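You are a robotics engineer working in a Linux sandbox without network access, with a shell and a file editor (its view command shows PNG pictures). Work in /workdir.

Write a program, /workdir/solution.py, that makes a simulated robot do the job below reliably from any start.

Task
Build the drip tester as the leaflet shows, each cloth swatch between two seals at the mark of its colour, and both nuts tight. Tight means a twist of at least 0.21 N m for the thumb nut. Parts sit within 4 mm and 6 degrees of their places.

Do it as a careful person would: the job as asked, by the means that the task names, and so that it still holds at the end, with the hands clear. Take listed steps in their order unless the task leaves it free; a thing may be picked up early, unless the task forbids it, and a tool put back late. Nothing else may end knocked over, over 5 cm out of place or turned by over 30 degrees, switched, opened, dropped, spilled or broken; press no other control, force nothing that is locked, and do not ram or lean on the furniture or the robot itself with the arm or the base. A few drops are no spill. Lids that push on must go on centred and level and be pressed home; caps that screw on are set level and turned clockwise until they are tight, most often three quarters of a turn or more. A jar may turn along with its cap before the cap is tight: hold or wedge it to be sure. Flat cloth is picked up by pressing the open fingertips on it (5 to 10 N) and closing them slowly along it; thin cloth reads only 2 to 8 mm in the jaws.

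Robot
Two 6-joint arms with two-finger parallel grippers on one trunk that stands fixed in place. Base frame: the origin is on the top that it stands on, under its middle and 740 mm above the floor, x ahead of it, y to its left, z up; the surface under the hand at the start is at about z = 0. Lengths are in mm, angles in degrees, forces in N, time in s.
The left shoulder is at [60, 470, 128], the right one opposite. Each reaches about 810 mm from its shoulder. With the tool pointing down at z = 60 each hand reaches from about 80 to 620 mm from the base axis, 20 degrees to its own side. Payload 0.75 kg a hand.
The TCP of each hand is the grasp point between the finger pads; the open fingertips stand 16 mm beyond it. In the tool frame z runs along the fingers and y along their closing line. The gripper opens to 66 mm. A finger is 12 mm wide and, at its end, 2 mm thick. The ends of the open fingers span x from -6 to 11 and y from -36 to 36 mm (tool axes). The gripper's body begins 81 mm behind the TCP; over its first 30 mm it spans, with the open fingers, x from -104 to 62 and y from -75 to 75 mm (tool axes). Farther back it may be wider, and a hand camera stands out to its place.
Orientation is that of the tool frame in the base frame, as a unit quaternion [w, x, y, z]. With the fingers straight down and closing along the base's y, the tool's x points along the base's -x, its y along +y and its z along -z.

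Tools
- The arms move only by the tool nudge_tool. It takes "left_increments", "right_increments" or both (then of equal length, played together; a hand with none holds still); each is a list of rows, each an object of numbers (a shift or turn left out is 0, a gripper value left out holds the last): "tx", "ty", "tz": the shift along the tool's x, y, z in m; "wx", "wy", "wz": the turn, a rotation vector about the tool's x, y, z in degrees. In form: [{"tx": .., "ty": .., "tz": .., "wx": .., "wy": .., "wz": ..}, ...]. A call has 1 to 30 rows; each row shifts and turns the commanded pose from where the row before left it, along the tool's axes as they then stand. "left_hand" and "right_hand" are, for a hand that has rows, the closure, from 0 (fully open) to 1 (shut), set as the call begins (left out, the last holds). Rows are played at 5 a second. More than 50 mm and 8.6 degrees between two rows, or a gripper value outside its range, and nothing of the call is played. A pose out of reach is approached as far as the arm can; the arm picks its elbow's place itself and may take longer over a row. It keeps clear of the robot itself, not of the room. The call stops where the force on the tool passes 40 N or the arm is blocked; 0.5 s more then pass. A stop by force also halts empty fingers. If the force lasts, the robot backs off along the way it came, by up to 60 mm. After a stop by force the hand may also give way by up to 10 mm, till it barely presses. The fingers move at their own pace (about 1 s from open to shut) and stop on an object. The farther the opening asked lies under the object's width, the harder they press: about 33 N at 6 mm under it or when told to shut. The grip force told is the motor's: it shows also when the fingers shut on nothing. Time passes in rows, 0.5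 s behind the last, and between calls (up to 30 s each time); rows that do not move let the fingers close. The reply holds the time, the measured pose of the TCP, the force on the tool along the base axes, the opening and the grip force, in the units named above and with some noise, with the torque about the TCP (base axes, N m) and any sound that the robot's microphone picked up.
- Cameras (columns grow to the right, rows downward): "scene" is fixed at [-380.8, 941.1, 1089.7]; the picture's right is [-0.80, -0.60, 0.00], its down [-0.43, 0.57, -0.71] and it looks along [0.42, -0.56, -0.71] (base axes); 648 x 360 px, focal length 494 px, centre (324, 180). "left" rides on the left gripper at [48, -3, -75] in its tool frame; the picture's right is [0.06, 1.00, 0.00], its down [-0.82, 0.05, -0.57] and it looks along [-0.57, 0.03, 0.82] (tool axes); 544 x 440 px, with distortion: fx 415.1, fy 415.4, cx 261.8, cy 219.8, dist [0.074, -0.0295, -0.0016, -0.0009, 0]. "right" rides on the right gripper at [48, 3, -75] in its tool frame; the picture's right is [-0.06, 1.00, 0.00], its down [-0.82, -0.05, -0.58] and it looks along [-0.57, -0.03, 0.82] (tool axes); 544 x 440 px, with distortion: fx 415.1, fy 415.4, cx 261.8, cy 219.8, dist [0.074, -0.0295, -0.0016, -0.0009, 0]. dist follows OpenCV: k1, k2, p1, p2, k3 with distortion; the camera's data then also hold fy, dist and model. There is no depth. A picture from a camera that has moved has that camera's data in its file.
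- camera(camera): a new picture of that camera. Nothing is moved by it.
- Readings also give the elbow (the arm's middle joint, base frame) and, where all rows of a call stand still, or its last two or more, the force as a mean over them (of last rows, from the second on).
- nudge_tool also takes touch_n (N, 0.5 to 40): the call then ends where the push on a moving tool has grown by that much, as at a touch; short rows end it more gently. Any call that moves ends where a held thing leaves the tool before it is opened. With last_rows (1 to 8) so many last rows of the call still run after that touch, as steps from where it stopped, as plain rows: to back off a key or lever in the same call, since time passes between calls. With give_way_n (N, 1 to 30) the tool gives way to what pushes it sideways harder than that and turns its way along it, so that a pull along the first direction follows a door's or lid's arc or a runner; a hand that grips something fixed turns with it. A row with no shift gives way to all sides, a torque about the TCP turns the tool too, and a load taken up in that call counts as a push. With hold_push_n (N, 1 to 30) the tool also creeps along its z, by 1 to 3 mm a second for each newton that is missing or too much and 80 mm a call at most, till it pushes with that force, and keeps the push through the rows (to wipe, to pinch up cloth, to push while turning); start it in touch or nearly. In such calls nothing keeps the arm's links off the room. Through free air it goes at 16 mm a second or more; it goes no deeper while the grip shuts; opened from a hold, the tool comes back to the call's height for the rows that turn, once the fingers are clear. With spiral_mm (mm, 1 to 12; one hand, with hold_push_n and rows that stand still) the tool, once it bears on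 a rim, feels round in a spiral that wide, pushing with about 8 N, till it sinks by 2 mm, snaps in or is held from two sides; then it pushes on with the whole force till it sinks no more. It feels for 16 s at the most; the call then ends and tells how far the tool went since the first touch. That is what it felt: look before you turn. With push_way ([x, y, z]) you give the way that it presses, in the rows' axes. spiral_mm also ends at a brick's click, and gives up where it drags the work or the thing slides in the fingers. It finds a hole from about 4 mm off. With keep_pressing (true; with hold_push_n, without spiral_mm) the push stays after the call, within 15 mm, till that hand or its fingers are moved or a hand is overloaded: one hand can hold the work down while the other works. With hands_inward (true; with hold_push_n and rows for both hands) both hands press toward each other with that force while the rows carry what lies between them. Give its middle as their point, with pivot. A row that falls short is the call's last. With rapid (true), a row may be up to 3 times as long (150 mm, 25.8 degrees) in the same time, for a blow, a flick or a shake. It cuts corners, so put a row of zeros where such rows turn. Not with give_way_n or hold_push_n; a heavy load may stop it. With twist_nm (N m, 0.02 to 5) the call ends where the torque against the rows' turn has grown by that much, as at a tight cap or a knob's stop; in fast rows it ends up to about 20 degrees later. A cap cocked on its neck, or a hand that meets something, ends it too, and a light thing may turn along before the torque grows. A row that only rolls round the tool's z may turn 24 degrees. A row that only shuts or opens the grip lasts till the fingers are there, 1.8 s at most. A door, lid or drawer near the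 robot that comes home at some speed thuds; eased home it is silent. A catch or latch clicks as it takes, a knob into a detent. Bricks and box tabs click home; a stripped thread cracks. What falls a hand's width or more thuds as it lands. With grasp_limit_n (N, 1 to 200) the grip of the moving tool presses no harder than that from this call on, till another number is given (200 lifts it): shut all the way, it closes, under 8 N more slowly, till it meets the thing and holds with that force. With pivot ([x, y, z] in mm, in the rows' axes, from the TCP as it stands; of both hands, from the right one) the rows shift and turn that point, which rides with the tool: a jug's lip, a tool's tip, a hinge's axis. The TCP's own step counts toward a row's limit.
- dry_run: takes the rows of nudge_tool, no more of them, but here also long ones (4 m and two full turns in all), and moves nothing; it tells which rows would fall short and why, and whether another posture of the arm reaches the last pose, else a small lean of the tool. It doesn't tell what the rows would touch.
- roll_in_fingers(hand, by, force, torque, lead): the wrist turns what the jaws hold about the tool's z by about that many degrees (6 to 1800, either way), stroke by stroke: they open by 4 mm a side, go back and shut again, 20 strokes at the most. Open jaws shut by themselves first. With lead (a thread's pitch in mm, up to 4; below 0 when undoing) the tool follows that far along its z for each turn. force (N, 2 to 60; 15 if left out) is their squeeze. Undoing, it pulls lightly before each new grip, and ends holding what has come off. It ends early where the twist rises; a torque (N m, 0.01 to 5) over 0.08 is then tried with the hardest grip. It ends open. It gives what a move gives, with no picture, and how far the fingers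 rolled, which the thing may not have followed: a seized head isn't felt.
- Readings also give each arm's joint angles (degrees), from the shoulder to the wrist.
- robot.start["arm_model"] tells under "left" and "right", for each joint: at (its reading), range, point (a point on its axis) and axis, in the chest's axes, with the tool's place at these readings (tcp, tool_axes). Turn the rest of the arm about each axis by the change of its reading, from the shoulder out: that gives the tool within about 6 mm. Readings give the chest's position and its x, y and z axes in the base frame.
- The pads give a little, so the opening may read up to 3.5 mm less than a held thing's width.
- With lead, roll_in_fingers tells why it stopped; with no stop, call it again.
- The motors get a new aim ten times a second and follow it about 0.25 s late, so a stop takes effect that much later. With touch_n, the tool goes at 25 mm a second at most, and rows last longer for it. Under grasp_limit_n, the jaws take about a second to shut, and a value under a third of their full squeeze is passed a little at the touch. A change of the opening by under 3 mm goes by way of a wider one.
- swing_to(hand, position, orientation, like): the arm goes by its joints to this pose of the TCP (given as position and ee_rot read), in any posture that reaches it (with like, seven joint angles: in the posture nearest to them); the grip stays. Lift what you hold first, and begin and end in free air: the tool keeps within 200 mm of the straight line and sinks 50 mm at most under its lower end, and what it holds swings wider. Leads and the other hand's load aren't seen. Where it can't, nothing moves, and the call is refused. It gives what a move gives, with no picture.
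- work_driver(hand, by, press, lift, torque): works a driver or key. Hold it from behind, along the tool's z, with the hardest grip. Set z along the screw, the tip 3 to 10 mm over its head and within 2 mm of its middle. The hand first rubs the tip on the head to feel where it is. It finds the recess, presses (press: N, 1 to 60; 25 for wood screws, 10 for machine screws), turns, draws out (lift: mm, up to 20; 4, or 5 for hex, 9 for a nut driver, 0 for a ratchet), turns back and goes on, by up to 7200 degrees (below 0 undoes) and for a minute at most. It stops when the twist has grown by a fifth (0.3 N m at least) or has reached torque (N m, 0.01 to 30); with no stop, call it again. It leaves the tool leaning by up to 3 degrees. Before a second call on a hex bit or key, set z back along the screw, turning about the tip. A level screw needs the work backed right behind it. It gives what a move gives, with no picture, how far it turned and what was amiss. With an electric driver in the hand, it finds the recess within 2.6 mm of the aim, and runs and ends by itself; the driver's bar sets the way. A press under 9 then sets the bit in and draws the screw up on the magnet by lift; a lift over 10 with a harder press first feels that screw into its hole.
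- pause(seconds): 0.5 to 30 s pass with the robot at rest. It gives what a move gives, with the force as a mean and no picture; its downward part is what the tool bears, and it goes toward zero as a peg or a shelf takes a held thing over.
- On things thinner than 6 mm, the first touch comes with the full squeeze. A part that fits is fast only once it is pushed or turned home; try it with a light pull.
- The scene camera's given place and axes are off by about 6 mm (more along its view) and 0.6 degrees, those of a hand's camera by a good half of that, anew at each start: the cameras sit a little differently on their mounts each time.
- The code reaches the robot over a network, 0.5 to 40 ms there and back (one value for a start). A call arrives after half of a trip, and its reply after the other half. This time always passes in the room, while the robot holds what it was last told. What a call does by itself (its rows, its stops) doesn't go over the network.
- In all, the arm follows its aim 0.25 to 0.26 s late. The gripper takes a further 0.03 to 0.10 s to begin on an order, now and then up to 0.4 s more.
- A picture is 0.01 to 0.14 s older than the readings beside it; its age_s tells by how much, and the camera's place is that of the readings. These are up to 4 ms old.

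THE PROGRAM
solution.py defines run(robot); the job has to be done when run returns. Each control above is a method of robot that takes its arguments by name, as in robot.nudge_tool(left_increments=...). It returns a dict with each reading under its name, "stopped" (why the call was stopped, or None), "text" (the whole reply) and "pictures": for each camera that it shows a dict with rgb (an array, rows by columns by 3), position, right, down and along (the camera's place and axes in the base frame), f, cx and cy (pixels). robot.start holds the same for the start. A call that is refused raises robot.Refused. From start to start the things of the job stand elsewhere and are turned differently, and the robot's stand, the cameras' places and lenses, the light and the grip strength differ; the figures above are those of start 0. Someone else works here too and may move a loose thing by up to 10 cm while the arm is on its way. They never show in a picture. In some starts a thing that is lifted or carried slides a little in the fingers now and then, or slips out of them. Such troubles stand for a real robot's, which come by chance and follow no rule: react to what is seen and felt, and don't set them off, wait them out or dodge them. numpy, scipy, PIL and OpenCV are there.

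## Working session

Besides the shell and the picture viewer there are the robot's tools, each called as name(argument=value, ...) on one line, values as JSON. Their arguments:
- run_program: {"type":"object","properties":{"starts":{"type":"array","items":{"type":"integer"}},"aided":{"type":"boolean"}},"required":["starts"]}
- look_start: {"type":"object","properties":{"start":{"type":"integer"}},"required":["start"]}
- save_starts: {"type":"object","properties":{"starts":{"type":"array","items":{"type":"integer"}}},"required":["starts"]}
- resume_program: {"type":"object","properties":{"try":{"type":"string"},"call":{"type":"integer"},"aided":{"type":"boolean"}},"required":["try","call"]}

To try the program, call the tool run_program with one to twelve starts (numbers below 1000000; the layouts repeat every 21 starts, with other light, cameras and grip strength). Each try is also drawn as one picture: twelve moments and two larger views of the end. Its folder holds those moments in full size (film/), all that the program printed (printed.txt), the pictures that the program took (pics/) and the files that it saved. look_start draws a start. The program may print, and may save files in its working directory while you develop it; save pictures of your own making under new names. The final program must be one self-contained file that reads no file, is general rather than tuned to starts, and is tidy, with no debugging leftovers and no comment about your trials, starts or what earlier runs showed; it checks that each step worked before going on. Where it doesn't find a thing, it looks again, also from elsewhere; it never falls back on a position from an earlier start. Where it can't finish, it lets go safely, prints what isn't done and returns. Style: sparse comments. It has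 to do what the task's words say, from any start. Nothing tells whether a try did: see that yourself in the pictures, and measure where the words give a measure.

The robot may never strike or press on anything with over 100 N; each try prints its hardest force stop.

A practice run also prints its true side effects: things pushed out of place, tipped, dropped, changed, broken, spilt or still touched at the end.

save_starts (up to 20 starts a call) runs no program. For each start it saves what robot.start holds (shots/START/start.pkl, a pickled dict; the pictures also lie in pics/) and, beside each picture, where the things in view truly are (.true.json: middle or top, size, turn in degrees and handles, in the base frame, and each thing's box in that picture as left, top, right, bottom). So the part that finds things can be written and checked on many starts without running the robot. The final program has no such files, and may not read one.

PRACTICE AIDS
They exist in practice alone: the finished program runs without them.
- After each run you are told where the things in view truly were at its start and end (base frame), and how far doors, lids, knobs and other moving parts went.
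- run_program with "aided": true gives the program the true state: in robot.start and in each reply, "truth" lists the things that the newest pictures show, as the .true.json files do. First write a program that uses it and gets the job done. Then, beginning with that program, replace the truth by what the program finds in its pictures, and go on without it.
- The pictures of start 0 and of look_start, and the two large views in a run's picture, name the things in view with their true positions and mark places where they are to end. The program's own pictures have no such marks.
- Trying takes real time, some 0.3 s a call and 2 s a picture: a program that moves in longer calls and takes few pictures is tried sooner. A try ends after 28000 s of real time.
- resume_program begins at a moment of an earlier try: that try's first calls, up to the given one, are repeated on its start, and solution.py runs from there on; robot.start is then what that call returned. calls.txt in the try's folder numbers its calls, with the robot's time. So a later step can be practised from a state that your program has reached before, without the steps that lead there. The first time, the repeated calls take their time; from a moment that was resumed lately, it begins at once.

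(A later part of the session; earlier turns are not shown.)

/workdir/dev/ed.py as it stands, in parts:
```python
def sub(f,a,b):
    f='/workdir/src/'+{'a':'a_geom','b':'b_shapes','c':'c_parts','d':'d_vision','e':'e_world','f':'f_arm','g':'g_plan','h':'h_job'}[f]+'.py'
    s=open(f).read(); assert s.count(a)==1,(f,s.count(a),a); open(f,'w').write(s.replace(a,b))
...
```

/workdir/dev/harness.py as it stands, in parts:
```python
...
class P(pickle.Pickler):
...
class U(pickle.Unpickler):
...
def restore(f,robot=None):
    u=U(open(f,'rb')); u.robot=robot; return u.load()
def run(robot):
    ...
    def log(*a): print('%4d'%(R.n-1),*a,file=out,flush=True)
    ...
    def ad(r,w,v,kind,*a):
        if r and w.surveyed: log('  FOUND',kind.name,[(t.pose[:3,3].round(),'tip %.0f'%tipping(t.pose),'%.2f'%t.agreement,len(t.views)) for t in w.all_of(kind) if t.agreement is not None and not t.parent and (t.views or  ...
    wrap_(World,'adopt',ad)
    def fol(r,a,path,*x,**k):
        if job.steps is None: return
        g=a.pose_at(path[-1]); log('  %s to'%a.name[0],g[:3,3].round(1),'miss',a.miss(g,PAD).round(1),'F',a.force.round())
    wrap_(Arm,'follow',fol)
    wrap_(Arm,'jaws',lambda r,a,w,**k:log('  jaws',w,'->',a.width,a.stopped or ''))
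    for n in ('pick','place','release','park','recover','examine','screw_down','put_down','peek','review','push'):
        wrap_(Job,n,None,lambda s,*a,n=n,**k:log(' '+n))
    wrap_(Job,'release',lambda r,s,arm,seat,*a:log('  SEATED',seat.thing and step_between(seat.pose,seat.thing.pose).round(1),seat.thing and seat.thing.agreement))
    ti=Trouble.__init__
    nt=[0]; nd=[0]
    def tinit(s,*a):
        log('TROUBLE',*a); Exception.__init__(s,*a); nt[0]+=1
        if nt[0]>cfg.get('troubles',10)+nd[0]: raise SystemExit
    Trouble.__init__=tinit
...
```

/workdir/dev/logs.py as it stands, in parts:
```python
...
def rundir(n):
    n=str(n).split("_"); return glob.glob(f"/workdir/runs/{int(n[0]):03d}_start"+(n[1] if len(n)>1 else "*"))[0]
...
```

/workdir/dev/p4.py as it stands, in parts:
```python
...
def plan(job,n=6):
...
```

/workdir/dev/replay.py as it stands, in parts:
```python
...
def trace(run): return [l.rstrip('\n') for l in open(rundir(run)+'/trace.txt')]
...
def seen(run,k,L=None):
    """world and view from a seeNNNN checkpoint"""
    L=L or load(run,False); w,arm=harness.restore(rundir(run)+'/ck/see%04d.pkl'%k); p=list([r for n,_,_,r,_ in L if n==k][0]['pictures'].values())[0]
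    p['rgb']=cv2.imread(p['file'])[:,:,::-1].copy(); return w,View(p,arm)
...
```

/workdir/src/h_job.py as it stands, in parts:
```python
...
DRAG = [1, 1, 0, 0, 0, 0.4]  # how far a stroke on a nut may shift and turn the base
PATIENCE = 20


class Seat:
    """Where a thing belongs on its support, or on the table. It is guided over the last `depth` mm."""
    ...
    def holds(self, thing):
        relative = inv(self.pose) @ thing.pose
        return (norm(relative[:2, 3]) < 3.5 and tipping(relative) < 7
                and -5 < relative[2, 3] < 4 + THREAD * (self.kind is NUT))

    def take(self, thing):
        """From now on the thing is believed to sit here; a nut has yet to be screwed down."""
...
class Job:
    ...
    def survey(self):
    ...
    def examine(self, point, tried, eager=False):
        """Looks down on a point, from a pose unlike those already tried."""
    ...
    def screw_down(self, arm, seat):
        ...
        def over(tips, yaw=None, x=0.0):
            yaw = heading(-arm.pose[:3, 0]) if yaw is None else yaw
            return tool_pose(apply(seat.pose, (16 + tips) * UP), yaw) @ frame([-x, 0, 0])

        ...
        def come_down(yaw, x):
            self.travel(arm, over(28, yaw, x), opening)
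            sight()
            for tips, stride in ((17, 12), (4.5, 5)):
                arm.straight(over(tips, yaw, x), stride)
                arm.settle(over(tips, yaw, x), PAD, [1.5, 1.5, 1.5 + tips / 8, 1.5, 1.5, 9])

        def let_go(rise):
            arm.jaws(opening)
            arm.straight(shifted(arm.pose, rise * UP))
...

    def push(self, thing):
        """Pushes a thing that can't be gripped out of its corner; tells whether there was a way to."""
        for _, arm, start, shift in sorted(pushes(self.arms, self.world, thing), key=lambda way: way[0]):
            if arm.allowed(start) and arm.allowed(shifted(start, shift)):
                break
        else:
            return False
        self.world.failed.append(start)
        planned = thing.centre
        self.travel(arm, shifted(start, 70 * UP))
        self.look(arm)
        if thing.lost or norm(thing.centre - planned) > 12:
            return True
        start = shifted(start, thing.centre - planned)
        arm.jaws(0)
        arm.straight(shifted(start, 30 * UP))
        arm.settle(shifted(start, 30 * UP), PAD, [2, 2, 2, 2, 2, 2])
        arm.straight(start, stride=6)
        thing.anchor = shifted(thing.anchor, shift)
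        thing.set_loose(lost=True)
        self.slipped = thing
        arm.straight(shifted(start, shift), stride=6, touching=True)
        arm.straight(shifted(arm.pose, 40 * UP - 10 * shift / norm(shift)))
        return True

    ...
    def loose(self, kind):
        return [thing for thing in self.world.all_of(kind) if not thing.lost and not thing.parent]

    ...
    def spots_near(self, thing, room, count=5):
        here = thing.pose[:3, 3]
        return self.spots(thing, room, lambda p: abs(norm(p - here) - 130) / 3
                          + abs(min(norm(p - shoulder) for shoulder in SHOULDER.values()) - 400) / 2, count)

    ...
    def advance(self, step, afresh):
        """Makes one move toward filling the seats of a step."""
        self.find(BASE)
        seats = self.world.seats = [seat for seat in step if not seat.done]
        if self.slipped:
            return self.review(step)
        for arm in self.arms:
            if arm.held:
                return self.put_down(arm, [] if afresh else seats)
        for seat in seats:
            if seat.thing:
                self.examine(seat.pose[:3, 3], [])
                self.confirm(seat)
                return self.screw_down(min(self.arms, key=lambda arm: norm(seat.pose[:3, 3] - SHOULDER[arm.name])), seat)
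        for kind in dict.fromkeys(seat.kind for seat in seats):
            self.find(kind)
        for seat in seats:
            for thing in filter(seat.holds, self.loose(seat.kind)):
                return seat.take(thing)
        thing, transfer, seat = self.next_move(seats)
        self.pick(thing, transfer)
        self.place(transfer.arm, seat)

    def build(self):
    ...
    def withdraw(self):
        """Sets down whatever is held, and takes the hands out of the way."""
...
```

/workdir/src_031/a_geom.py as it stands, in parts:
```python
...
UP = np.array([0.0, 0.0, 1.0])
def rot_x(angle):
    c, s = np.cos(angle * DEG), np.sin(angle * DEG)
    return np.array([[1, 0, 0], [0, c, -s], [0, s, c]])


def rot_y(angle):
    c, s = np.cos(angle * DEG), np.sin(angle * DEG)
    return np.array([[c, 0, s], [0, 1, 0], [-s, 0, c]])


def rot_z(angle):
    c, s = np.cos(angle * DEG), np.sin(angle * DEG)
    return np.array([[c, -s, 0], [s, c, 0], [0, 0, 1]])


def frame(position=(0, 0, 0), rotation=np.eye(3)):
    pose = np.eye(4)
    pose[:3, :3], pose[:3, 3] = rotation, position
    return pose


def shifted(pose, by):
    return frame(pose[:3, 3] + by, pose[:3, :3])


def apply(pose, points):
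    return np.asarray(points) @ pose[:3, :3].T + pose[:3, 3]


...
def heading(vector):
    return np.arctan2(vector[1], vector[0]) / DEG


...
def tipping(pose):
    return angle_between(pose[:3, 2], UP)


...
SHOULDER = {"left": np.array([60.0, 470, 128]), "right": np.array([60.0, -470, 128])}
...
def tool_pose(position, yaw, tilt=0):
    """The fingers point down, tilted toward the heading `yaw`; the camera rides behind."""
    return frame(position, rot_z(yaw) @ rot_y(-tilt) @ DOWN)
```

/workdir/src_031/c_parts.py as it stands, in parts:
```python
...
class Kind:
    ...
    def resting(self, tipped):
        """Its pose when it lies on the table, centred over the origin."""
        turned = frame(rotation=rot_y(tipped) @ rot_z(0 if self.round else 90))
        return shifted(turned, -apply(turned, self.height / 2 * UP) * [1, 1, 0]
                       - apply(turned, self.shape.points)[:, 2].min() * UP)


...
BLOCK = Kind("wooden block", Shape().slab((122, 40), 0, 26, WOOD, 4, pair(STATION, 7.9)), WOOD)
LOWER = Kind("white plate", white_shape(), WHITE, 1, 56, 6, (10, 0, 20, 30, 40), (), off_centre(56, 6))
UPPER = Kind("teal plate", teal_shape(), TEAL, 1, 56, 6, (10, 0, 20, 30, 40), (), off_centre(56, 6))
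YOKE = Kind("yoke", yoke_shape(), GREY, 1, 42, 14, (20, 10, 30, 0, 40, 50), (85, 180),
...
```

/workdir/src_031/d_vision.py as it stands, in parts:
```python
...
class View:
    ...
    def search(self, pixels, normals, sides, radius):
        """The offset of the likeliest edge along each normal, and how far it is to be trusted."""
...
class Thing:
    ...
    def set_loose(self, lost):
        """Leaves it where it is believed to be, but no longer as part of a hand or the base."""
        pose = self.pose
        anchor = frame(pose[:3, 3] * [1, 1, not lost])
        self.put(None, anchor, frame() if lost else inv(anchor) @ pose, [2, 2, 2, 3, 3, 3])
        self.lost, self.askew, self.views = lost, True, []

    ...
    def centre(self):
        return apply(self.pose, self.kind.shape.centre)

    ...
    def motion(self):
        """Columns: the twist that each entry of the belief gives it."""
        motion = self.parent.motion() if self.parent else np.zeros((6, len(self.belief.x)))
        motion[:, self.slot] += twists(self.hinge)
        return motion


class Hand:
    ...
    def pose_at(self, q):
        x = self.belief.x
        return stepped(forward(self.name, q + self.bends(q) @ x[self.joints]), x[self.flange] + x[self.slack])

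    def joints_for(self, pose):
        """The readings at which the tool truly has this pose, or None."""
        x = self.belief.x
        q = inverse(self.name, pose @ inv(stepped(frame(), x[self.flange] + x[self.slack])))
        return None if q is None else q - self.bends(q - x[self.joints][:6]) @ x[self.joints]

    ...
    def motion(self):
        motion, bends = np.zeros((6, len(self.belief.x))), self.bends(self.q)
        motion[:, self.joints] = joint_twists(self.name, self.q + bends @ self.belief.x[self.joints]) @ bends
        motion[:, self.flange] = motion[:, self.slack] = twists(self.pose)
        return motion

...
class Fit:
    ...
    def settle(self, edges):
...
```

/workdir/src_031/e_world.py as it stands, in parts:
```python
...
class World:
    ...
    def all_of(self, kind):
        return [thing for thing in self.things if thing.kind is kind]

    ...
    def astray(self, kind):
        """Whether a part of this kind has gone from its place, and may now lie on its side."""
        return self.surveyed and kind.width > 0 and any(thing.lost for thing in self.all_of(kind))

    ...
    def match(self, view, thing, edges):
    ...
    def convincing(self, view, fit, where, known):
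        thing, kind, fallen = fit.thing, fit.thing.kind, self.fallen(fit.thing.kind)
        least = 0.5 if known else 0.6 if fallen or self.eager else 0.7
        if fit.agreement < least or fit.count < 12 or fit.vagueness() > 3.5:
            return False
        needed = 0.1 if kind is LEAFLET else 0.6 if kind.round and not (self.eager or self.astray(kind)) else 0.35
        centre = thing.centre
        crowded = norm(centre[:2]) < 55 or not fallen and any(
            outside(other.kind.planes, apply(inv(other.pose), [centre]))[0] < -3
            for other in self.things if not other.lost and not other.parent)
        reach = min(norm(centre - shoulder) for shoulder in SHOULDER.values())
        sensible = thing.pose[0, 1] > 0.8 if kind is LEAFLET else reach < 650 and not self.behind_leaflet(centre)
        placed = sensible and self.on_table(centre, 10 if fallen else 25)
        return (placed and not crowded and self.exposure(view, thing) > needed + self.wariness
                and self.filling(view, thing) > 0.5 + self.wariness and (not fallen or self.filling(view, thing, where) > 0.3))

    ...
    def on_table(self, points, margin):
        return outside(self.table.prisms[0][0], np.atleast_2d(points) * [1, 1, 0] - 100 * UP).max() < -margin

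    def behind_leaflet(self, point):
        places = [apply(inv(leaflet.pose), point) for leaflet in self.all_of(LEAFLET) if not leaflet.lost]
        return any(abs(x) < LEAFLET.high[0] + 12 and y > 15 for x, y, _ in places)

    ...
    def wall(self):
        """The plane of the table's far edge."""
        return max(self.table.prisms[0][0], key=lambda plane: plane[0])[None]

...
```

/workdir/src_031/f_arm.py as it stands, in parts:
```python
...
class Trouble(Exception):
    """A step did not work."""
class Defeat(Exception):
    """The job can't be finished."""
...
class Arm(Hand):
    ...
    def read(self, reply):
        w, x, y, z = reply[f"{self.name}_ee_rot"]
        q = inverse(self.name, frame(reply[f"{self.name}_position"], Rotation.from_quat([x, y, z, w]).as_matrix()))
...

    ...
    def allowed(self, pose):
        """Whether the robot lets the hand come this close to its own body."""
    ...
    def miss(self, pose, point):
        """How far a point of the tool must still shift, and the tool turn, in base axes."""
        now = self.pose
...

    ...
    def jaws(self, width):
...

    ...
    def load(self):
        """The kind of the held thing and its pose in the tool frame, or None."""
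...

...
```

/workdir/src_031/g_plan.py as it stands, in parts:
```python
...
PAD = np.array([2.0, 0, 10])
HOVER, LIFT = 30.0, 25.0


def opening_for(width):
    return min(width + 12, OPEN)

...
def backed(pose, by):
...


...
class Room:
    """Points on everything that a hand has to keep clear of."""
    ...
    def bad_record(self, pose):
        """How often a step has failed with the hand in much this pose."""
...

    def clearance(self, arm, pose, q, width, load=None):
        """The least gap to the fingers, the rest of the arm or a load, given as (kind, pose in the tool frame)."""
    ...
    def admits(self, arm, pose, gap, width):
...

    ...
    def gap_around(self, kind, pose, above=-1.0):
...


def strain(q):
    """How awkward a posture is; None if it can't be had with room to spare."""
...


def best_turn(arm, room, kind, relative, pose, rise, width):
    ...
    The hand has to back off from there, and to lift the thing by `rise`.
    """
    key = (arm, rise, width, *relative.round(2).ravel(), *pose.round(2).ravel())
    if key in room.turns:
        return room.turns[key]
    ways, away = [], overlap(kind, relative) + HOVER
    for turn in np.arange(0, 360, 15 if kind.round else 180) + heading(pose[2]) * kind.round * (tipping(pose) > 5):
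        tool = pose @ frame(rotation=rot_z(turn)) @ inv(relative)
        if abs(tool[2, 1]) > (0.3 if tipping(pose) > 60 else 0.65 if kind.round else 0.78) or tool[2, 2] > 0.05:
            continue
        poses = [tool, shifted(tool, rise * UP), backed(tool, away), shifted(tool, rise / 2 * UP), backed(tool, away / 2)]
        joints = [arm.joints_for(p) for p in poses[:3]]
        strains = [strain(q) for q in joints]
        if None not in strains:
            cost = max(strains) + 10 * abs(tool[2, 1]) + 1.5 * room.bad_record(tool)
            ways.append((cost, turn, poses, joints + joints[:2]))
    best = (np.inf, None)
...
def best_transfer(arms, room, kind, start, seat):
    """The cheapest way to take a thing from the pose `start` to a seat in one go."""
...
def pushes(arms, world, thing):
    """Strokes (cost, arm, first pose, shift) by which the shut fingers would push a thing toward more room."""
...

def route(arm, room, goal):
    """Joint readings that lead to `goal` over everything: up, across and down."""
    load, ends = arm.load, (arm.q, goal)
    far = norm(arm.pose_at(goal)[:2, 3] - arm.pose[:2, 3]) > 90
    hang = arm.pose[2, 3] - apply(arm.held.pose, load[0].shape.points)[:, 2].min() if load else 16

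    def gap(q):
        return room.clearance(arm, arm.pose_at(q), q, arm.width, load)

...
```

View /workdir/runs/031_start141/film.png

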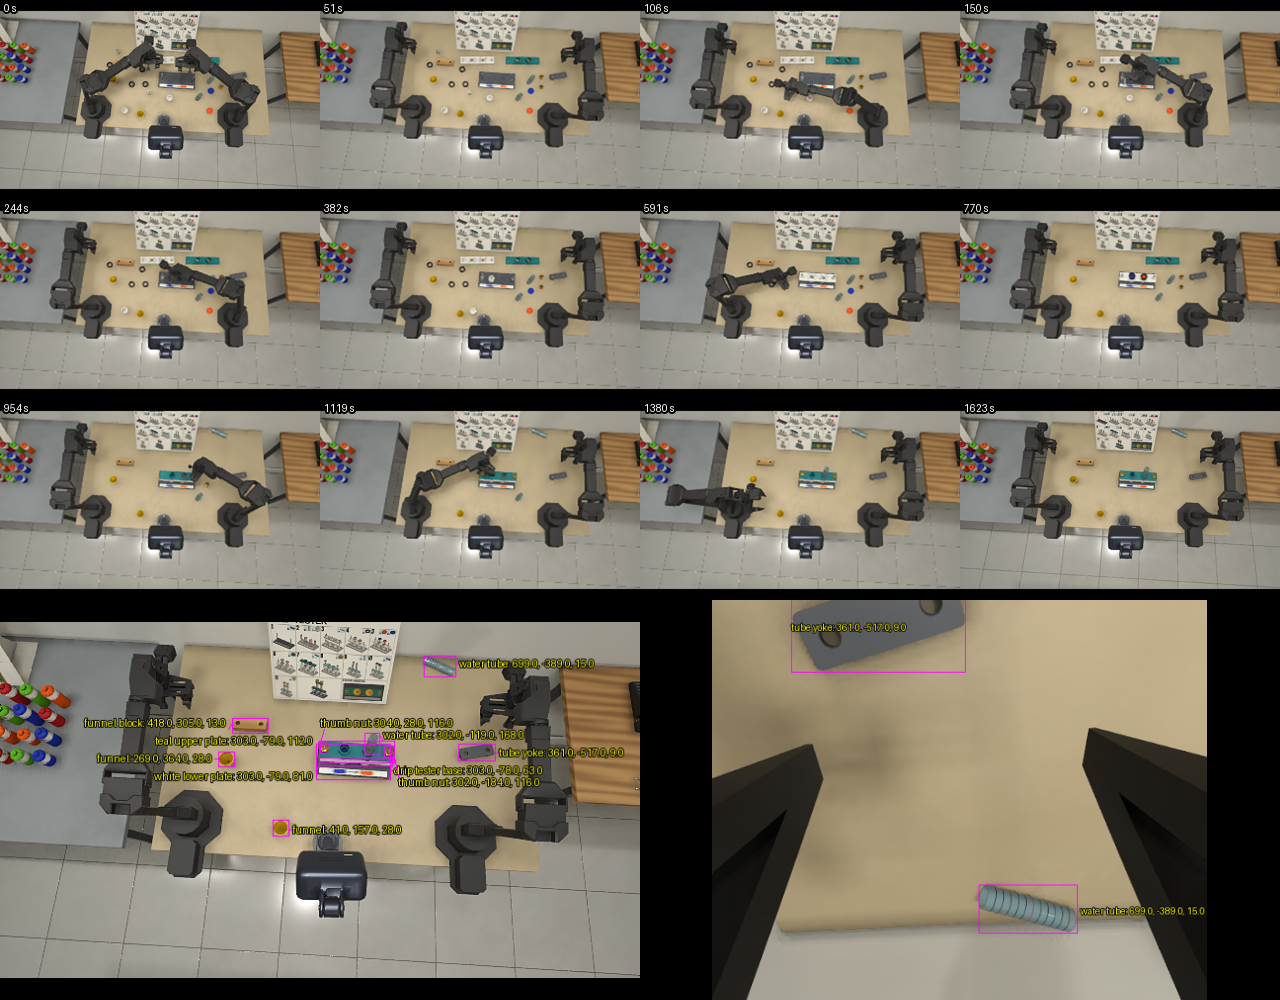

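```bash
cd /workdir; awk '$1>=1868 && $1<=1995' runs/031_start141/trace.txt | grep -E "stroke|tight|TROUBLE|screw_down|sight" | cut -c1-130 | head -50; cd dev; export OMP_NUM_THREADS=1 OPENBLAS_NUM_THREADS=1; ls ../runs/031_start141/ck | grep -v see | tail -3; cat > p5.py <<'E'
from p4 import *
f=sorted(glob.glob(rundir('31_141')+'/ck/2*.pkl'))[0]
for c,yaw in (((699,-389),70),((660,-389),70),((640,-300),90),((680,-450),30),((660,-450),90)):
    job=harness.restore(f); job.shunted.clear(); t=[t for t in job.world.all_of(TUBE) if t.lost][0]
    t.put(None,frame([*c,0],rot_z(yaw)),TUBE.resting(90),[1]*6); t.lost=False
    job.push=lambda th:print('pushes',len(list(pushes(job.arms,job.world,th))))
    print(c,yaw,job.world.wall.round(2),job.world.on_table(t.centre,25),plan(job,3))
E
time timeout 200 python p5.py
```

```text
1873  screw_down
1876   sight [-0.3 -0.2  0. ] [-1.5 -0.1 23.4] [-0.3  0.2  7. ]
1880   stroke True -56.991022392060486 26.9 [ 0.93  0.09 16.76]
1885   sight [-0.2  0.9  0. ] [ 4.7  0.9 40.9] [0.3 0.3 5.8]
1888   tight False 0.26 -30.197121695532818 27.0 [ 1.52 -0.41 16.23]
1892   sight [0.  0.1 0. ] [ 0.7  1.5 37.3] [0.3 0.3 6. ]
1897   tight False 0.24666666666666667 -30.30154281759617 28.9 [ 2.51 -0.52 21.55]
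1901   sight [-0.1 -0.1  0. ] [ 0.9 -0.3 37.8] [0.3 0.2 6. ]
1907   tight False 0.23333333333333334 -30.134094114037325 28.8 [ 2.71 -0.59 19.87]
1911   sight [0.  0.2 0. ] [ 2.3  2.1 40.7] [0.3 0.2 6. ]
1917   tight False 0.22 -30.152134650748057 27.6 [ 1.2  -0.57 16.93]
1920 TROUBLE the nut is not tight
1920 PRINT Trying again: the nut is not tight. 
1923  screw_down
1925   sight [ 0.3  0.1 -0. ] [-2.1  1.7 35.4] [0.3 0.2 5.9]
1933   sight [-0.2 -0.6  0. ] [ 2.6 -1.4 11.3] [0.3 0.2 6. ]
1937   stroke False -161.3194027569945 28.1 [-0.56  0.15 20.94]
1939   sight [-0.2 -0.   0. ] [-1.7  0.3 16.3] [ 0.1 -0.   4.6]
1941   stroke False -161.0589566143586 28.3 [ 0.44  0.24 21.07]
1943   sight [ 0.1 -0.2  0. ] [ 2.4 -1.1 19.8] [0.  0.  3.3]
1945   stroke False -161.20385139473012 28.4 [-0.7   0.17 21.16]
1947   sight [0.2 0.7 0. ] [-1.5  0.8 19.5] [ 0.2 -0.   2.3]
1950   stroke False -161.01418015544536 28.8 [ 0.24 -0.51 20.5 ]
1952   sight [-0.4 -0.3 -0. ] [ 2.1 -0.7 20.8] [-0.2 -0.   0.8]
1954   stroke False -161.51112415356937 29.1 [ 1.42 -0.27 20.2 ]
1956   sight [0.2 0.2 0. ] [-1.4 -1.  20.9] [-0.1  0.1 -0.2]
1958   stroke True 68.09046234327533 28.1 [ 1.37  0.61 22.46]
1963   sight [-0.2  0.2  0. ] [ 3.6 -0.1 44.7] [0. 0. 0.]
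1968   tight True 0.26 25.58504135868035 28.8 [ 2.    0.23 21.41]
1971.pkl
2016.pkl
2177.pkl
(699, -389) 70 [[   1.    0.    0. -745.]] True ['tube(90)r tilt 50 w30 at [-0.  0. 92.] c9 -> (0) [ 460. -360.] [10s]', 'tube(0)r tilt 10 w30 at [ 0.  0. 92.] c1 -> teal(0) [304. -39.] [0s]']
(660, -389) 70 [[   1.    0.    0. -745.]] True ['tube(90)r tilt 45 w30 at [ 0.  0. 92.] c6 -> (0) [180.  40.] [28s]', 'tube(0)r tilt 10 w30 at [ 0.  0. 92.] c1 -> teal(0) [304. -39.] [0s]']
(640, -300) 90 [[   1.    0.    0. -745.]] True ['tube(90)r tilt 45 w30 at [ 0.  0. 92.] c6 -> (0) [180.  40.] [22s]', 'tube(0)r tilt 10 w30 at [ 0.  0. 92.] c1 -> teal(0) [304. -39.] [0s]']
(680, -450) 30 [[   1.    0.    0. -745.]] True ['tube(90)r tilt 50 w30 at [ 0.  0. 92.] c6 -> (0) [ 440. -480.] [20s]', 'tube(0)r tilt 10 w30 at [ 0.  0. 92.] c1 -> teal(0) [304. -39.] [0s]']
(660, -450) 90 [[   1.    0.    0. -745.]] True ['tube(90)r tilt 50 w30 at [-0.  0. 92.] c9 -> (0) [ 480. -420.] [7s]', 'tube(0)r tilt 10 w30 at [ 0.  0. 92.] c1 -> teal(0) [304. -39.] [0s]']
real	1m28.623s
user	1m26.645s
sys	0m0.110s
```

```bash
cd /workdir/dev; export OMP_NUM_THREADS=1 OPENBLAS_NUM_THREADS=1; grep -n -A8 "^def tool_pose\|^def heading\|^def tipping" ../src/a_geom.py | head -40; python - <<'E'
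from ed import *
sub('e','''        sensible = thing.pose[0, 1] > 0.8 if kind is LEAFLET else reach < 650 and not self.behind_leaflet(centre)
''','''        within = reach < (720 if self.astray(kind) else 650)
        sensible = thing.pose[0, 1] > 0.8 if kind is LEAFLET else within and not self.behind_leaflet(centre)
''')
sub('c','''WHITE, 1, 56, 6, (10, 0, 20, 30, 40), (), off''','''WHITE, 1, 56, 6, (10, 0, 20, 30, 40), (180,), off''')
sub('c','''TEAL, 1, 56, 6, (10, 0, 20, 30, 40), (), off''','''TEAL, 1, 56, 6, (10, 0, 20, 30, 40), (180,), off''')
sub('g','''(0.3 if tipping(pose) > 60 else''','''(0.3 if 60 < tipping(pose) < 140 else''')
sub('g','''HOVER, LIFT = 30.0, 25.0
''','''HOVER, LIFT = 30.0, 25.0
# A plate on its back is held by its end; a point of the plate and one of the tool meet there.
PLATE_END, NIP = np.array([-111.0, 0, 5]), np.array([3.0, 0, 13])
BY_END = frame(NIP) @ inv(frame(PLATE_END, rot_x(180)) @ tool_pose((0, 0, 0), 0, 55))
''')
sub('g','''def route(arm, room, goal):''','''def tipped_up(kind, pose, angle):
    """The pose of a plate that is raised by this angle about its far end, which stays on the table."""
    hinge = frame(apply(pose, [kind.high[0], 0, 0]), rot_z(heading(pose[:3, 0])))
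    raised = hinge @ frame(rotation=rot_y(angle)) @ inv(hinge) @ pose
    return shifted(raised, -apply(raised, kind.shape.points)[:, 2].min() * UP)


def raising(kind, pose):
    """The tool's poses as it comes to the near end of a plate on its back, and raises it."""
    grip = pose @ inv(BY_END)
    return [backed(grip, 60), grip] + [tipped_up(kind, pose, angle) @ inv(BY_END) for angle in (15, 30, 45, 60)]


def lowering(kind, place):
    """The tool's poses as it lays a raised plate down on its foot; the plate pivots in the fingers meanwhile."""
    poses = [tool_pose(apply(tipped_up(kind, place, angle), PLATE_END), heading(place[:3, 0]) + 180, -20 - 0.6 * angle)
             @ frame(-NIP) for angle in (65, 55, 45, 33, 20, 10, 1.5)]
    return [shifted(poses[0], LIFT * UP), *poses, backed(poses[-1], 50)]


def effort(arm, room, poses):
    """The cost of taking the open hand through these poses."""
    worst, before = 0, None
    for pose in poses:
        q = arm.joints_for(pose)
        if strain(q) is None or before is not None and np.abs(q - before).max() > 45 or room.clearance(arm, pose, q, OPEN) < 4:
            return np.inf
        worst, before = max(worst, strain(q) + 1.5 * room.bad_record(pose)), q
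    return worst


def route(arm, room, goal):''')
sub('h','''    def push(self, thing):''','''    def turn_over(self, thing):
        """Raises a plate that lies on its back by one end and lays it down on its foot, or first moves it to where it can."""
        kind, room, free = thing.kind, Room(self.world, [thing]), []
        for x, y, yaw in itertools.product(range(80, 600, 40), range(-600, 601, 40), range(0, 180, 30)):
            place = frame([x, y, 0], rot_z(yaw))
            gap = room.gap_around(kind, place) if self.world.on_table(apply(place, kind.shape.points), 30) else 0
            free += [(max(0, 45 - gap) / 8, place @ turn) for turn in END_FOR_END if gap > 12]

        def ways(arm, motion, places):
            found = [(penalty + effort(arm, room, motion(kind, place)), place) for penalty, place in places]
            return (place for cost, place in sorted(found, key=lambda way: way[0])
                    if cost < np.inf and all(arm.allowed(pose) for pose in motion(kind, place)))

        goals = {arm: goal for arm in self.arms if (goal := next(ways(arm, lowering, free), None)) is not None}
        for arm, goal in goals.items():
            for start in ways(arm, raising, [(0, thing.pose @ turn) for turn in END_FOR_END]):
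                self.pick(thing, Transfer(0, arm, BY_END, heading((inv(thing.pose) @ start)[:3, 0]), kind.width))
                for pose in raising(kind, start)[2:]:
                    arm.straight(pose, touching=True)
                above, *arc, away = lowering(kind, goal)
                self.travel(arm, above)
                thing.put(None, goal, frame(), ASKEW)
                thing.set_loose(lost=True)
                self.slipped, arm.held = thing, None
                for pose in arc:
                    arm.straight(pose, touching=True)
                arm.jaws(OPEN)
                return arm.straight(away)
        on_back = frame(kind.height * UP, rot_x(180))
        for arm in goals:
            for place in itertools.islice(ways(arm, raising, [(penalty, place @ on_back) for penalty, place in free]), 8):
                transfer = best_transfer(self.arms, room, kind, thing.pose, Seat(kind, None, place))
                if transfer.arm:
                    self.pick(thing, transfer)
                    return self.place(transfer.arm, Seat(kind, None, place))
        self.examine(thing.centre, [])
        raise Trouble(f"the {kind.name} lies on its back and can't be turned over")

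    def push(self, thing):''')
sub('h','''PATIENCE = 20
''','''END_FOR_END = (frame(), frame(rotation=rot_z(180)))
PATIENCE = 20
''')
sub('h','''        for seat in seats:
            for thing in filter(seat.holds, self.loose(seat.kind)):
                return seat.take(thing)
''','''        for seat in seats:
            for thing in self.loose(seat.kind):
                if seat.holds(thing):
                    return seat.take(thing)
                if thing.kind in (LOWER, UPPER) and tipping(thing.pose) > 120:
                    return self.turn_over(thing)
''')
sub('h','''                arm.settle(over(tips, yaw, x), PAD, [1.5, 1.5, 1.5 + tips / 8, 1.5, 1.5, 9])
''','''                arm.settle(over(tips, yaw, x), PAD, [1.5, 1.5, 1.5 + tips / 8, 1.5, 1.5, 9])
                if norm(arm.miss(over(tips, yaw, x), PAD)[:3]) > 7:
                    raise Trouble("the fingers missed the nut")
''')
E
cat > p6.py <<'E'
# dry plan of the plate turn-over from the state of 31_133
from replay import *
Arm.allowed=lambda s,p: norm((p[:3,3]-SHOULDER[s.name])[:2])>170 and norm(p[:2,3])>60
job=harness.restore(rundir('31_133')+'/ck/0141.pkl'); t=job.loose(LOWER)[0]
h=heading(t.pose[:3,0]); c=t.centre
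t.put(None,frame(c*[1,1,0]+[0,0,5],rot_z(h)@rot_x(15)),frame(34*UP,rot_x(180)),[1]*6); print(tipping(t.pose))
def pick(th,tr):
    a=tr.arm; print('pick',a.name,round(tr.cost,1),tr.turn,apply(inv(tr.relative),PAD).round()); a.q=a.joints_for(th.pose@frame(rotation=rot_z(tr.turn))@inv(tr.relative))
    th.put(a,frame(PAD),frame(-PAD)@inv(a.pose)@th.pose,[1]*6); a.held=th; a.width=56
def place(a,seat): print('place',seat.pose[:3,3].round(),round(heading(seat.pose[:3,0]))); a.held=None; seat.take(t); print(t.pose.round(1))
def straight(a,p,**k): a.q=a.joints_for(p); print('  to',p[:3,3].round(),p[:3,2].round(2),a.q.round())
def travel(a,p):
    for q in route(a,Room(job.world),a.joints_for(p)): a.q=q; print('  via',a.pose[:3,3].round(),q.round(),'plate x',t.pose[:3,0].round(2),t.pose[:3,2].round(2))
job.pick=pick; job.place=place; Arm.straight=straight; job.travel=travel; Arm.jaws=lambda *a:0; job.examine=lambda *a:0
for k in range(3):
    t0=time.time(); job.turn_over(t); print('%.0fs'%(time.time()-t0))
    if t.lost: break
print(t.pose.round(1))
E
time timeout 280 python p6.py 2>&1 | tail -50
```

```text
62:def heading(vector):
63-    return np.arctan2(vector[1], vector[0]) / DEG
64-
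65-
66-def wrap(angle):
67-    return (angle + 180) % 360 - 180
68-
69-
70-def angle_between(a, b):
--
74:def tipping(pose):
75-    return angle_between(pose[:3, 2], UP)
76-
77-
78-def stepped(pose, step):
79-    """The pose shifted along and turned about its own axes."""
80-    return pose @ frame(step[:3], from_rotvec(step[3:]))
81-
82-
--
168:def tool_pose(position, yaw, tilt=0):
169-    """The fingers point down, tilted toward the heading `yaw`; the camera rides behind."""
170-    return frame(position, rot_z(yaw) @ rot_y(-tilt) @ DOWN)
171-
172-
165.0
pick left 0 180.0 [-113.   -0.    2.]
  to [355. 285.  98.] [-0.22 -0.63 -0.75] [  9.   7. 118.  47.  71. -98.]
  to [352. 260. 151.] [-0.19 -0.41 -0.89] [ 20.   2. 107.  31.  76. -72.]
  to [348. 221. 194.] [-0.17 -0.17 -0.97] [ 33.   5.  92.  16.  87. -51.]
  to [342. 170. 223.] [-0.14  0.09 -0.99] [ 44.  16.  69.   5. 104. -37.]
Traceback (most recent call last):
  File "/workdir/dev/p6.py", line 16, in <module>
    t0=time.time(); job.turn_over(t); print('%.0fs'%(time.time()-t0))
                    ~~~~~~~~~~~~~^^^
  File "/workdir/src/h_job.py", line 381, in turn_over
    self.travel(arm, above)
    ~~~~~~~~~~~^^^^^^^^^^^^
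  File "/workdir/dev/p6.py", line 13, in travel
    for q in route(a,Room(job.world),a.joints_for(p)): a.q=q; print('  via',a.pose[:3,3].round(),q.round(),'plate x',t.pose[:3,0].round(2),t.pose[:3,2].round(2))
             ~~~~~^^^^^^^^^^^^^^^^^^^^^^^^^^^^^^^^^^^
  File "/workdir/src/g_plan.py", line 309, in route
    raise Trouble("no free way")
lib.Trouble: no free way
real	0m6.489s
user	0m6.378s
sys	0m0.036s
```

```bash
cd /workdir/dev; export OMP_NUM_THREADS=1 OPENBLAS_NUM_THREADS=1; cat > d8.py <<'E'
from replay import *
run='31_141'; L=load(run,False); T=trace(run); ks=[]
for a,b in zip(T,T[1:]):
    m=re.match(r' *(\d+) +[lr] to \[ *(\S+) +(\S+)',a)
    if m and 2016<int(m[1])<2176 and ' look ' in b and float(m[2])>400 and float(m[3])<-150: ks.append(int(b.split()[0]))
for k in ks[:8]:
    w,v=seen(run,k,L); t=[t for t in w.all_of(TUBE) if t.lost][0]; w.see(v); print(k,t.lost,t.centre.round(),round(tipping(t.pose)),t.agreement)
E
time timeout 100 python d8.py
```

```text
2058 False [ 698. -390.   15.] 90 0.8470588235294118
2060 True [ 305. -308.   60.] 0 None
2070 True [ 305. -308.   60.] 0 None
2114 True [ 305. -308.   60.] 0 None
2129 False [ 698. -390.   15.] 90 0.8953488372093024
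2131 True [ 305. -308.   60.] 0 None
2143 True [ 305. -308.   60.] 0 None
real	0m5.403s
user	0m5.202s
sys	0m0.216s
```

```bash
cd /workdir/dev; export OMP_NUM_THREADS=1 OPENBLAS_NUM_THREADS=1; python - <<'E'
from ed import *
sub('g','''    grip = pose @ inv(BY_END)
    return [backed(grip, 60), grip] + [tipped_up(kind, pose, angle) @ inv(BY_END) for angle in (15, 30, 45, 60)]
''','''    poses = [pose @ inv(BY_END)] + [tipped_up(kind, pose, angle) @ inv(BY_END) for angle in (15, 30, 45, 60)]
    return [backed(poses[0], 60), *poses, shifted(poses[-1], LIFT * UP)]
''')
E
python - <<'E'
s=open('p6.py').read()
s=s.replace("def travel(a,p):\n","def travel(a,p):\n    g=a.joints_for(p); r=Room(job.world); print('goal',p[:3,3].round(),p[:3,2].round(2),g.round(),[round(r.clearance(a,a.pose_at(q),q,56,a.load)) for q in np.linspace(a.q,g,12)])\n")
open('p6.py','w').write(s)
E
time timeout 280 python p6.py 2>&1 | tail -50; grep -n "JOINT_M" ../src/a_geom.py | head -3
```

```text
165.0
pick left 0 180.0 [-113.   -0.    2.]
  to [355. 285.  98.] [-0.22 -0.63 -0.75] [  9.   7. 118.  47.  71. -98.]
  to [352. 260. 151.] [-0.19 -0.41 -0.89] [ 20.   2. 107.  31.  76. -72.]
  to [348. 221. 194.] [-0.17 -0.17 -0.97] [ 33.   5.  92.  16.  87. -51.]
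  to [342. 170. 223.] [-0.14  0.09 -0.99] [ 44.  16.  69.   5. 104. -37.]
  to [342. 170. 248.] [-0.14  0.09 -0.99] [ 44.  17.  64.   5. 109. -36.]
goal [568. 534. 244.] [ 0.43  0.74 -0.52] [ 10.  15.  86. -58.  69. -90.] [25, 11, 1, -8, -16, -20, -21, -18, -13, -4, 8, 23]
  via [342. 170. 248.] [ 44.  17.  64.   5. 109. -36.] plate x [0.05 0.5  0.87] [-0.17  0.86 -0.48]
  via [467. 521. 373.] [  16.   -4.   86.  -54.   84. -103.] plate x [-0.2  -0.35  0.91] [0.46 0.79 0.41]
  via [568. 534. 244.] [ 10.  15.  86. -58.  69. -90.] plate x [-0.2  -0.35  0.91] [0.46 0.79 0.41]
  to [568. 534. 219.] [ 0.43  0.74 -0.52] [ 10.  16.  89. -59.  67. -85.]
  to [551. 504. 201.] [ 0.4   0.69 -0.6 ] [ 13.  14.  91. -53.  69. -86.]
  to [535. 477. 176.] [ 0.37  0.63 -0.68] [ 15.  14.  93. -47.  69. -85.]
  to [520. 450. 140.] [ 0.32  0.55 -0.77] [ 17.  15.  96. -40.  67. -84.]
  to [508. 429.  95.] [ 0.26  0.46 -0.85] [ 17.  17.  99. -33.  63. -84.]
  to [503. 420.  56.] [ 0.22  0.38 -0.9 ] [ 16.  20. 101. -28.  58. -85.]
  to [501. 418.  22.] [ 0.18  0.31 -0.93] [ 15.  23. 102. -23.  54. -88.]
  to [492. 402.  69.] [ 0.18  0.31 -0.93] [ 17.  18. 100. -21.  61. -90.]
7s
[[  1.   0.   0. 560.]
 [  0.   1.   0. 520.]
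 [  0.   0.   1.   0.]
 [  0.   0.   0.   1.]]
113:JOINT_MIN = np.array([-175.0, -104, 2, -175, -105, -175])
114:JOINT_MAX = np.array([175.0, 70, 178, 175, 126, 175])
165:    return q if np.all(q > JOINT_MIN) and np.all(q < JOINT_MAX) else None
real	0m7.561s
user	0m7.311s
sys	0m0.057s
```

```bash
cd /workdir/dev; grep -n -A14 "def set_loose" ../src/d_vision.py; cat > tumble2.py <<'E'
# practice: tumble a plate out of the jaws onto its back, then let the job right it
import random
rng=random.Random(str(robot.start.get('left_position')))
job.survey(); job.search([LOWER,UPPER,BASE],rounds=1); job.steps=[]
def tumble(K):
    y=job.loose(K)[0]; room=Room(job.world,[y]); home=y.pose
    tr=best_transfer(job.arms,room,K,y.pose,Seat(K,None,home)); job.pick(y,tr); arm=tr.arm; room=Room(job.world)
    spots=[home]+[s.pose for s in job.spots_near(y,room)]
    for k in range(4000):
        s=spots[k%len(spots)]; a=rng.uniform(104,135)*rng.choice((-1,1))
        pose=frame(s[:3,3]+UP*rng.uniform(55,75+k/50),rot_z(heading(s[:3,0])+rng.choice((0,180))+rng.uniform(-25,25)))@frame(rotation=rot_x(a))
        tool=pose@inv(arm.load[1])
        if tool[2,2]<0.45 and all(room.admits(arm,p,10,66) and arm.allowed(p) for p in (tool,backed(tool,45))): break
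    else: raise Defeat('no tumble')
    job.travel(arm,tool); log('DROP',K.name,'0 0',y.pose[:3,3].round(),'tip %.0f'%tipping(y.pose))
    y.set_loose(lost=True); arm.held=None; arm.jaws(OPEN); arm.straight(backed(arm.pose,45),stride=30); job.slipped=y
    job.world.failed.clear(); job.shunted.clear()
    seat=Seat(K,None,home); seat.holds=lambda t:tipping(t.pose)<7 and not t.doubtful
    seat.take=lambda t:(setattr(seat,'thing',t),setattr(seat,'done',True))
    return seat
ck=lambda *a:0
P.dump=lambda *a:0
for K in (LOWER,UPPER):
    try:
        job.steps=[[tumble(K)]]; job.build(); log('FOUND righted',K.name)
    except (Defeat,Trouble) as e:
        log('DEFEAT',e); job.withdraw(); break
job.withdraw()
E
sed -i "s/'peek','review','push')/'peek','review','push','turn_over')/" harness.py
sed -i "s/^ck=lambda \*a:0$//; s/^P.dump=.*$//" tumble2.py
python - <<'E'
s=open('/workdir/dev/tumble2.py').read()
s=s.replace("""    seat=Seat(K,None,home); seat.holds=lambda t:tipping(t.pose)<7 and not t.doubtful
    seat.take=lambda t:(setattr(seat,'thing',t),setattr(seat,'done',True))
    return seat""","""    seat=Seat(K,None,home); seat.drill=True
    return seat
holds0,take0=Seat.holds,Seat.take
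Seat.holds=lambda s,t:tipping(t.pose)<7 if getattr(s,'drill',0) else holds0(s,t)
def take1(s,t):
    if getattr(s,'drill',0) and not isinstance(t.parent,Hand): s.thing,s.done=t,True
    else: take0(s,t)
Seat.take=take1""")
open('/workdir/dev/tumble2.py','w').write(s)
E
echo '{"limit":700,"troubles":4,"exec":"/workdir/dev/tumble2.py"}' > cfg.json; cmp wrapper.py ../solution.py
```

```text
178:    def set_loose(self, lost):
179-        """Leaves it where it is believed to be, but no longer as part of a hand or the base."""
180-        pose = self.pose
181-        anchor = frame(pose[:3, 3] * [1, 1, not lost])
182-        self.put(None, anchor, frame() if lost else inv(anchor) @ pose, [2, 2, 2, 3, 3, 3])
183-        self.lost, self.askew, self.views = lost, True, []
184-
185-    def surface(self):
186-        """Nothing sinks into the table."""
187-        for _ in range(3):
188-            lowest = min(apply(self.pose, self.kind.shape.points), key=lambda point: point[2])
189-            rate = np.r_[UP, np.cross(lowest, UP)] @ self.motion()[:, self.slot]
190-            gain = self.belief.cov[self.slot, self.slot] @ rate
191-            self.belief.x[self.slot] -= gain * min(lowest[2] + 0.5, 0) / (rate @ gain + 0.1)
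192-
```

run_program(starts=[1,2,3,5])

```text
start 1: the program ran to its end; ended at 106 s after 62 calls; force stops 0; side effects: none; picture: runs/032_start1/film.png
truly, at the start (base frame, mm): drip tester base middle [278.0, 88.0, 63.0], turned -96.0 degrees; white lower plate middle [408.0, 217.0, 17.0], turned -92.0 degrees; teal upper plate middle [418.0, -50.0, 14.0], turned -90.0 degrees; tube yoke middle [558.0, -240.0, 9.0], turned 43.0 degrees; spacer sleeve middle [360.0, 580.0, 25.0], turned -132.0 degrees; rubber seal middle [302.0, 270.0, 4.0], turned -85.0 degrees; rubber seal middle [324.0, 440.0, 4.0], turned -104.0 degrees; blue swatch hoop middle [392.0, -322.0, 4.0], turned -92.0 degrees; water tube middle [45.0, -262.0, 60.0], turned -80.0 degrees; funnel middle [225.0, 335.0, 28.0], turned -126.0 degrees; drip cup middle [205.0, 450.0, 18.0], turned 20.0 degrees; spacer sleeve middle [164.0, 177.0, 25.0], turned 30.0 degrees; rubber seal middle [313.0, 352.0, 4.0], turned -115.0 degrees; rubber seal middle [255.0, 557.0, 4.0], turned -63.0 degrees; orange swatch hoop middle [445.0, -227.0, 4.0], turned -169.0 degrees; water tube middle [291.0, -130.0, 60.0], turned 4.0 degrees
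truly, at the end (base frame, mm): drip tester base middle [278.0, 88.0, 63.0], turned -96.0 degrees; white lower plate middle [420.0, 233.0, 17.0], turned -96.0 degrees; teal upper plate middle [418.0, -50.0, 14.0], turned -90.0 degrees; tube yoke middle [558.0, -240.0, 9.0], turned 43.0 degrees; drip cup middle [120.0, 37.0, 18.0], turned 121.0 degrees; spacer sleeve middle [360.0, 580.0, 25.0], turned -132.0 degrees; rubber seal middle [302.0, 270.0, 4.0], turned -85.0 degrees; rubber seal middle [324.0, 440.0, 4.0], turned -104.0 degrees; blue swatch hoop middle [392.0, -322.0, 4.0], turned -92.0 degrees; water tube middle [45.0, -262.0, 60.0], turned -80.0 degrees; funnel middle [225.0, 335.0, 28.0], turned -126.0 degrees; drip cup middle [205.0, 450.0, 18.0], turned 20.0 degrees; spacer sleeve middle [164.0, 177.0, 25.0], turned 30.0 degrees; rubber seal middle [313.0, 352.0, 4.0], turned -115.0 degrees; rubber seal middle [255.0, 557.0, 4.0], turned -63.0 degrees; orange swatch hoop middle [445.0, -227.0, 4.0], turned -169.0 degrees
real 153 troubles 0 drops 0 open []

start 2: the program ran to its end; ended at 104 s after 57 calls; force stops 0; side effects: none; picture: runs/032_start2/film.png
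truly, at the start (base frame, mm): drip tester base middle [300.0, -7.0, 63.0], turned -88.0 degrees; white lower plate middle [417.0, 144.0, 17.0], turned -90.0 degrees; teal upper plate middle [419.0, -150.0, 14.0], turned -89.0 degrees; tube yoke middle [222.0, -423.0, 9.0], turned 99.0 degrees; drip cup middle [205.0, 423.0, 18.0], turned -165.0 degrees; spacer sleeve middle [258.0, 420.0, 25.0], turned -10.0 degrees; rubber seal middle [224.0, 196.0, 4.0], turned -80.0 degrees; rubber seal middle [327.0, 332.0, 4.0], turned -59.0 degrees; blue swatch hoop middle [190.0, -150.0, 4.0], turned -16.0 degrees; water tube middle [185.0, -58.0, 60.0], turned -54.0 degrees; funnel middle [219.0, 350.0, 28.0], turned 159.0 degrees; drip cup middle [129.0, 114.0, 18.0], turned 138.0 degrees; spacer sleeve middle [123.0, 309.0, 25.0], turned 35.0 degrees; rubber seal middle [293.0, 246.0, 4.0], turned -78.0 degrees; rubber seal middle [346.0, 424.0, 4.0], turned 53.0 degrees; orange swatch hoop middle [275.0, -200.0, 4.0], turned 99.0 degrees
truly, at the end (base frame, mm): drip tester base middle [300.0, -7.0, 63.0], turned -88.0 degrees; white lower plate middle [520.0, 277.0, 17.0], turned -88.0 degrees; teal upper plate middle [419.0, -150.0, 14.0], turned -89.0 degrees; tube yoke middle [222.0, -423.0, 9.0], turned 99.0 degrees; drip cup middle [205.0, 423.0, 18.0], turned -165.0 degrees; spacer sleeve middle [258.0, 420.0, 25.0], turned -10.0 degrees; rubber seal middle [224.0, 196.0, 4.0], turned -80.0 degrees; rubber seal middle [327.0, 332.0, 4.0], turned -59.0 degrees; blue swatch hoop middle [190.0, -150.0, 4.0], turned -16.0 degrees; water tube middle [185.0, -58.0, 60.0], turned -54.0 degrees; funnel middle [219.0, 350.0, 28.0], turned 159.0 degrees; drip cup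 middle [129.0, 114.0, 18.0], turned 138.0 degrees; spacer sleeve middle [123.0, 309.0, 25.0], turned 35.0 degrees; rubber seal middle [293.0, 246.0, 4.0], turned -78.0 degrees; rubber seal middle [346.0, 424.0, 4.0], turned 53.0 degrees; orange swatch hoop middle [275.0, -200.0, 4.0], turned 99.0 degrees
real 150 troubles 0 drops 0 open []

start 3: the program ran to its end; ended at 95 s after 63 calls; force stops 0; side effects: none; picture: runs/032_start3/film.png
truly, at the start (base frame, mm): drip tester base middle [273.0, -41.0, 63.0], turned -84.0 degrees; white lower plate middle [470.0, 97.0, 17.0], turned -88.0 degrees; teal upper plate middle [397.0, -175.0, 14.0], turned -85.0 degrees; tube yoke middle [360.0, -477.0, 9.0], turned 88.0 degrees; drip cup middle [134.0, 207.0, 18.0], turned 153.0 degrees; spacer sleeve middle [243.0, 185.0, 25.0], turned -60.0 degrees; rubber seal middle [324.0, 191.0, 4.0], turned -75.0 degrees; rubber seal middle [337.0, 326.0, 4.0], turned -95.0 degrees; blue swatch hoop middle [302.0, -343.0, 4.0], turned 161.0 degrees; water tube middle [167.0, -305.0, 60.0], turned -172.0 degrees; funnel middle [247.0, 285.0, 28.0], turned -61.0 degrees; drip cup middle [167.0, 355.0, 18.0], turned 107.0 degrees; spacer sleeve middle [494.0, 417.0, 25.0], turned -43.0 degrees; rubber seal middle [325.0, 261.0, 4.0], turned -94.0 degrees; rubber seal middle [386.0, 512.0, 4.0], turned 131.0 degrees; orange swatch hoop middle [216.0, -371.0, 4.0], turned 121.0 degrees
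truly, at the end (base frame, mm): drip tester base middle [273.0, -41.0, 63.0], turned -84.0 degrees; white lower plate middle [465.0, 98.0, 17.0], turned -88.0 degrees; teal upper plate middle [397.0, -175.0, 14.0], turned -85.0 degrees; tube yoke middle [360.0, -477.0, 9.0], turned 88.0 degrees; drip cup middle [134.0, 207.0, 18.0], turned 153.0 degrees; spacer sleeve middle [243.0, 185.0, 25.0], turned -60.0 degrees; rubber seal middle [324.0, 191.0, 4.0], turned -75.0 degrees; rubber seal middle [337.0, 326.0, 4.0], turned -95.0 degrees; blue swatch hoop middle [302.0, -343.0, 4.0], turned 161.0 degrees; water tube middle [167.0, -305.0, 60.0], turned -172.0 degrees; funnel middle [247.0, 285.0, 28.0], turned -61.0 degrees; drip cup middle [167.0, 355.0, 18.0], turned 107.0 degrees; spacer sleeve middle [494.0, 417.0, 25.0], turned -43.0 degrees; rubber seal middle [325.0, 261.0, 4.0], turned -94.0 degrees; rubber seal middle [386.0, 512.0, 4.0], turned 131.0 degrees; orange swatch hoop middle [216.0, -371.0, 4.0], turned 121.0 degrees
real 130 troubles 2 drops 0 open []

start 5: the program ran to its end; ended at 478 s after 275 calls; force stops 0; side effects: none; picture: runs/032_start5/film.png
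truly, at the start (base frame, mm): drip tester base middle [294.0, 6.0, 63.0], turned -90.0 degrees; white lower plate middle [139.0, 155.0, 17.0], turned -98.0 degrees; teal upper plate middle [418.0, -150.0, 14.0], turned -90.0 degrees; tube yoke middle [339.0, -521.0, 9.0], turned 153.0 degrees; drip cup middle [393.0, 237.0, 18.0], turned -16.0 degrees; spacer sleeve middle [247.0, 484.0, 25.0], turned -11.0 degrees; rubber seal middle [439.0, 138.0, 4.0], turned -117.0 degrees; rubber seal middle [244.0, 371.0, 4.0], turned -96.0 degrees; blue swatch hoop middle [166.0, -163.0, 4.0], turned -85.0 degrees; water tube middle [501.0, -247.0, 60.0], turned -96.0 degrees; funnel middle [350.0, 502.0, 28.0], turned -133.0 degrees; drip cup middle [466.0, 35.0, 18.0], turned 24.0 degrees; spacer sleeve middle [179.0, 349.0, 25.0], turned -96.0 degrees; rubber seal middle [230.0, 291.0, 4.0], turned -103.0 degrees; rubber seal middle [308.0, 296.0, 4.0], turned -122.0 degrees; orange swatch hoop middle [227.0, -264.0, 4.0], turned -120.0 degrees
truly, at the end (base frame, mm): drip tester base middle [294.0, 6.0, 63.0], turned -90.0 degrees; white lower plate middle [136.0, 155.0, 17.0], turned -97.0 degrees; teal upper plate middle [482.0, -440.0, 14.0], turned -90.0 degrees; tube yoke middle [339.0, -521.0, 9.0], turned 153.0 degrees; drip cup middle [393.0, 237.0, 18.0], turned -16.0 degrees; spacer sleeve middle [247.0, 484.0, 25.0], turned -11.0 degrees; rubber seal middle [439.0, 138.0, 4.0], turned -117.0 degrees; rubber seal middle [244.0, 371.0, 4.0], turned -96.0 degrees; blue swatch hoop middle [166.0, -163.0, 4.0], turned -85.0 degrees; water tube middle [501.0, -247.0, 60.0], turned -96.0 degrees; funnel middle [350.0, 502.0, 28.0], turned -133.0 degrees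; drip cup middle [466.0, 35.0, 18.0], turned 24.0 degrees; spacer sleeve middle [179.0, 349.0, 25.0], turned -96.0 degrees; rubber seal middle [230.0, 291.0, 4.0], turned -103.0 degrees; rubber seal middle [308.0, 296.0, 4.0], turned -122.0 degrees; orange swatch hoop middle [227.0, -264.0, 4.0], turned -120.0 degrees
real 703 troubles 0 drops 0 open []
```

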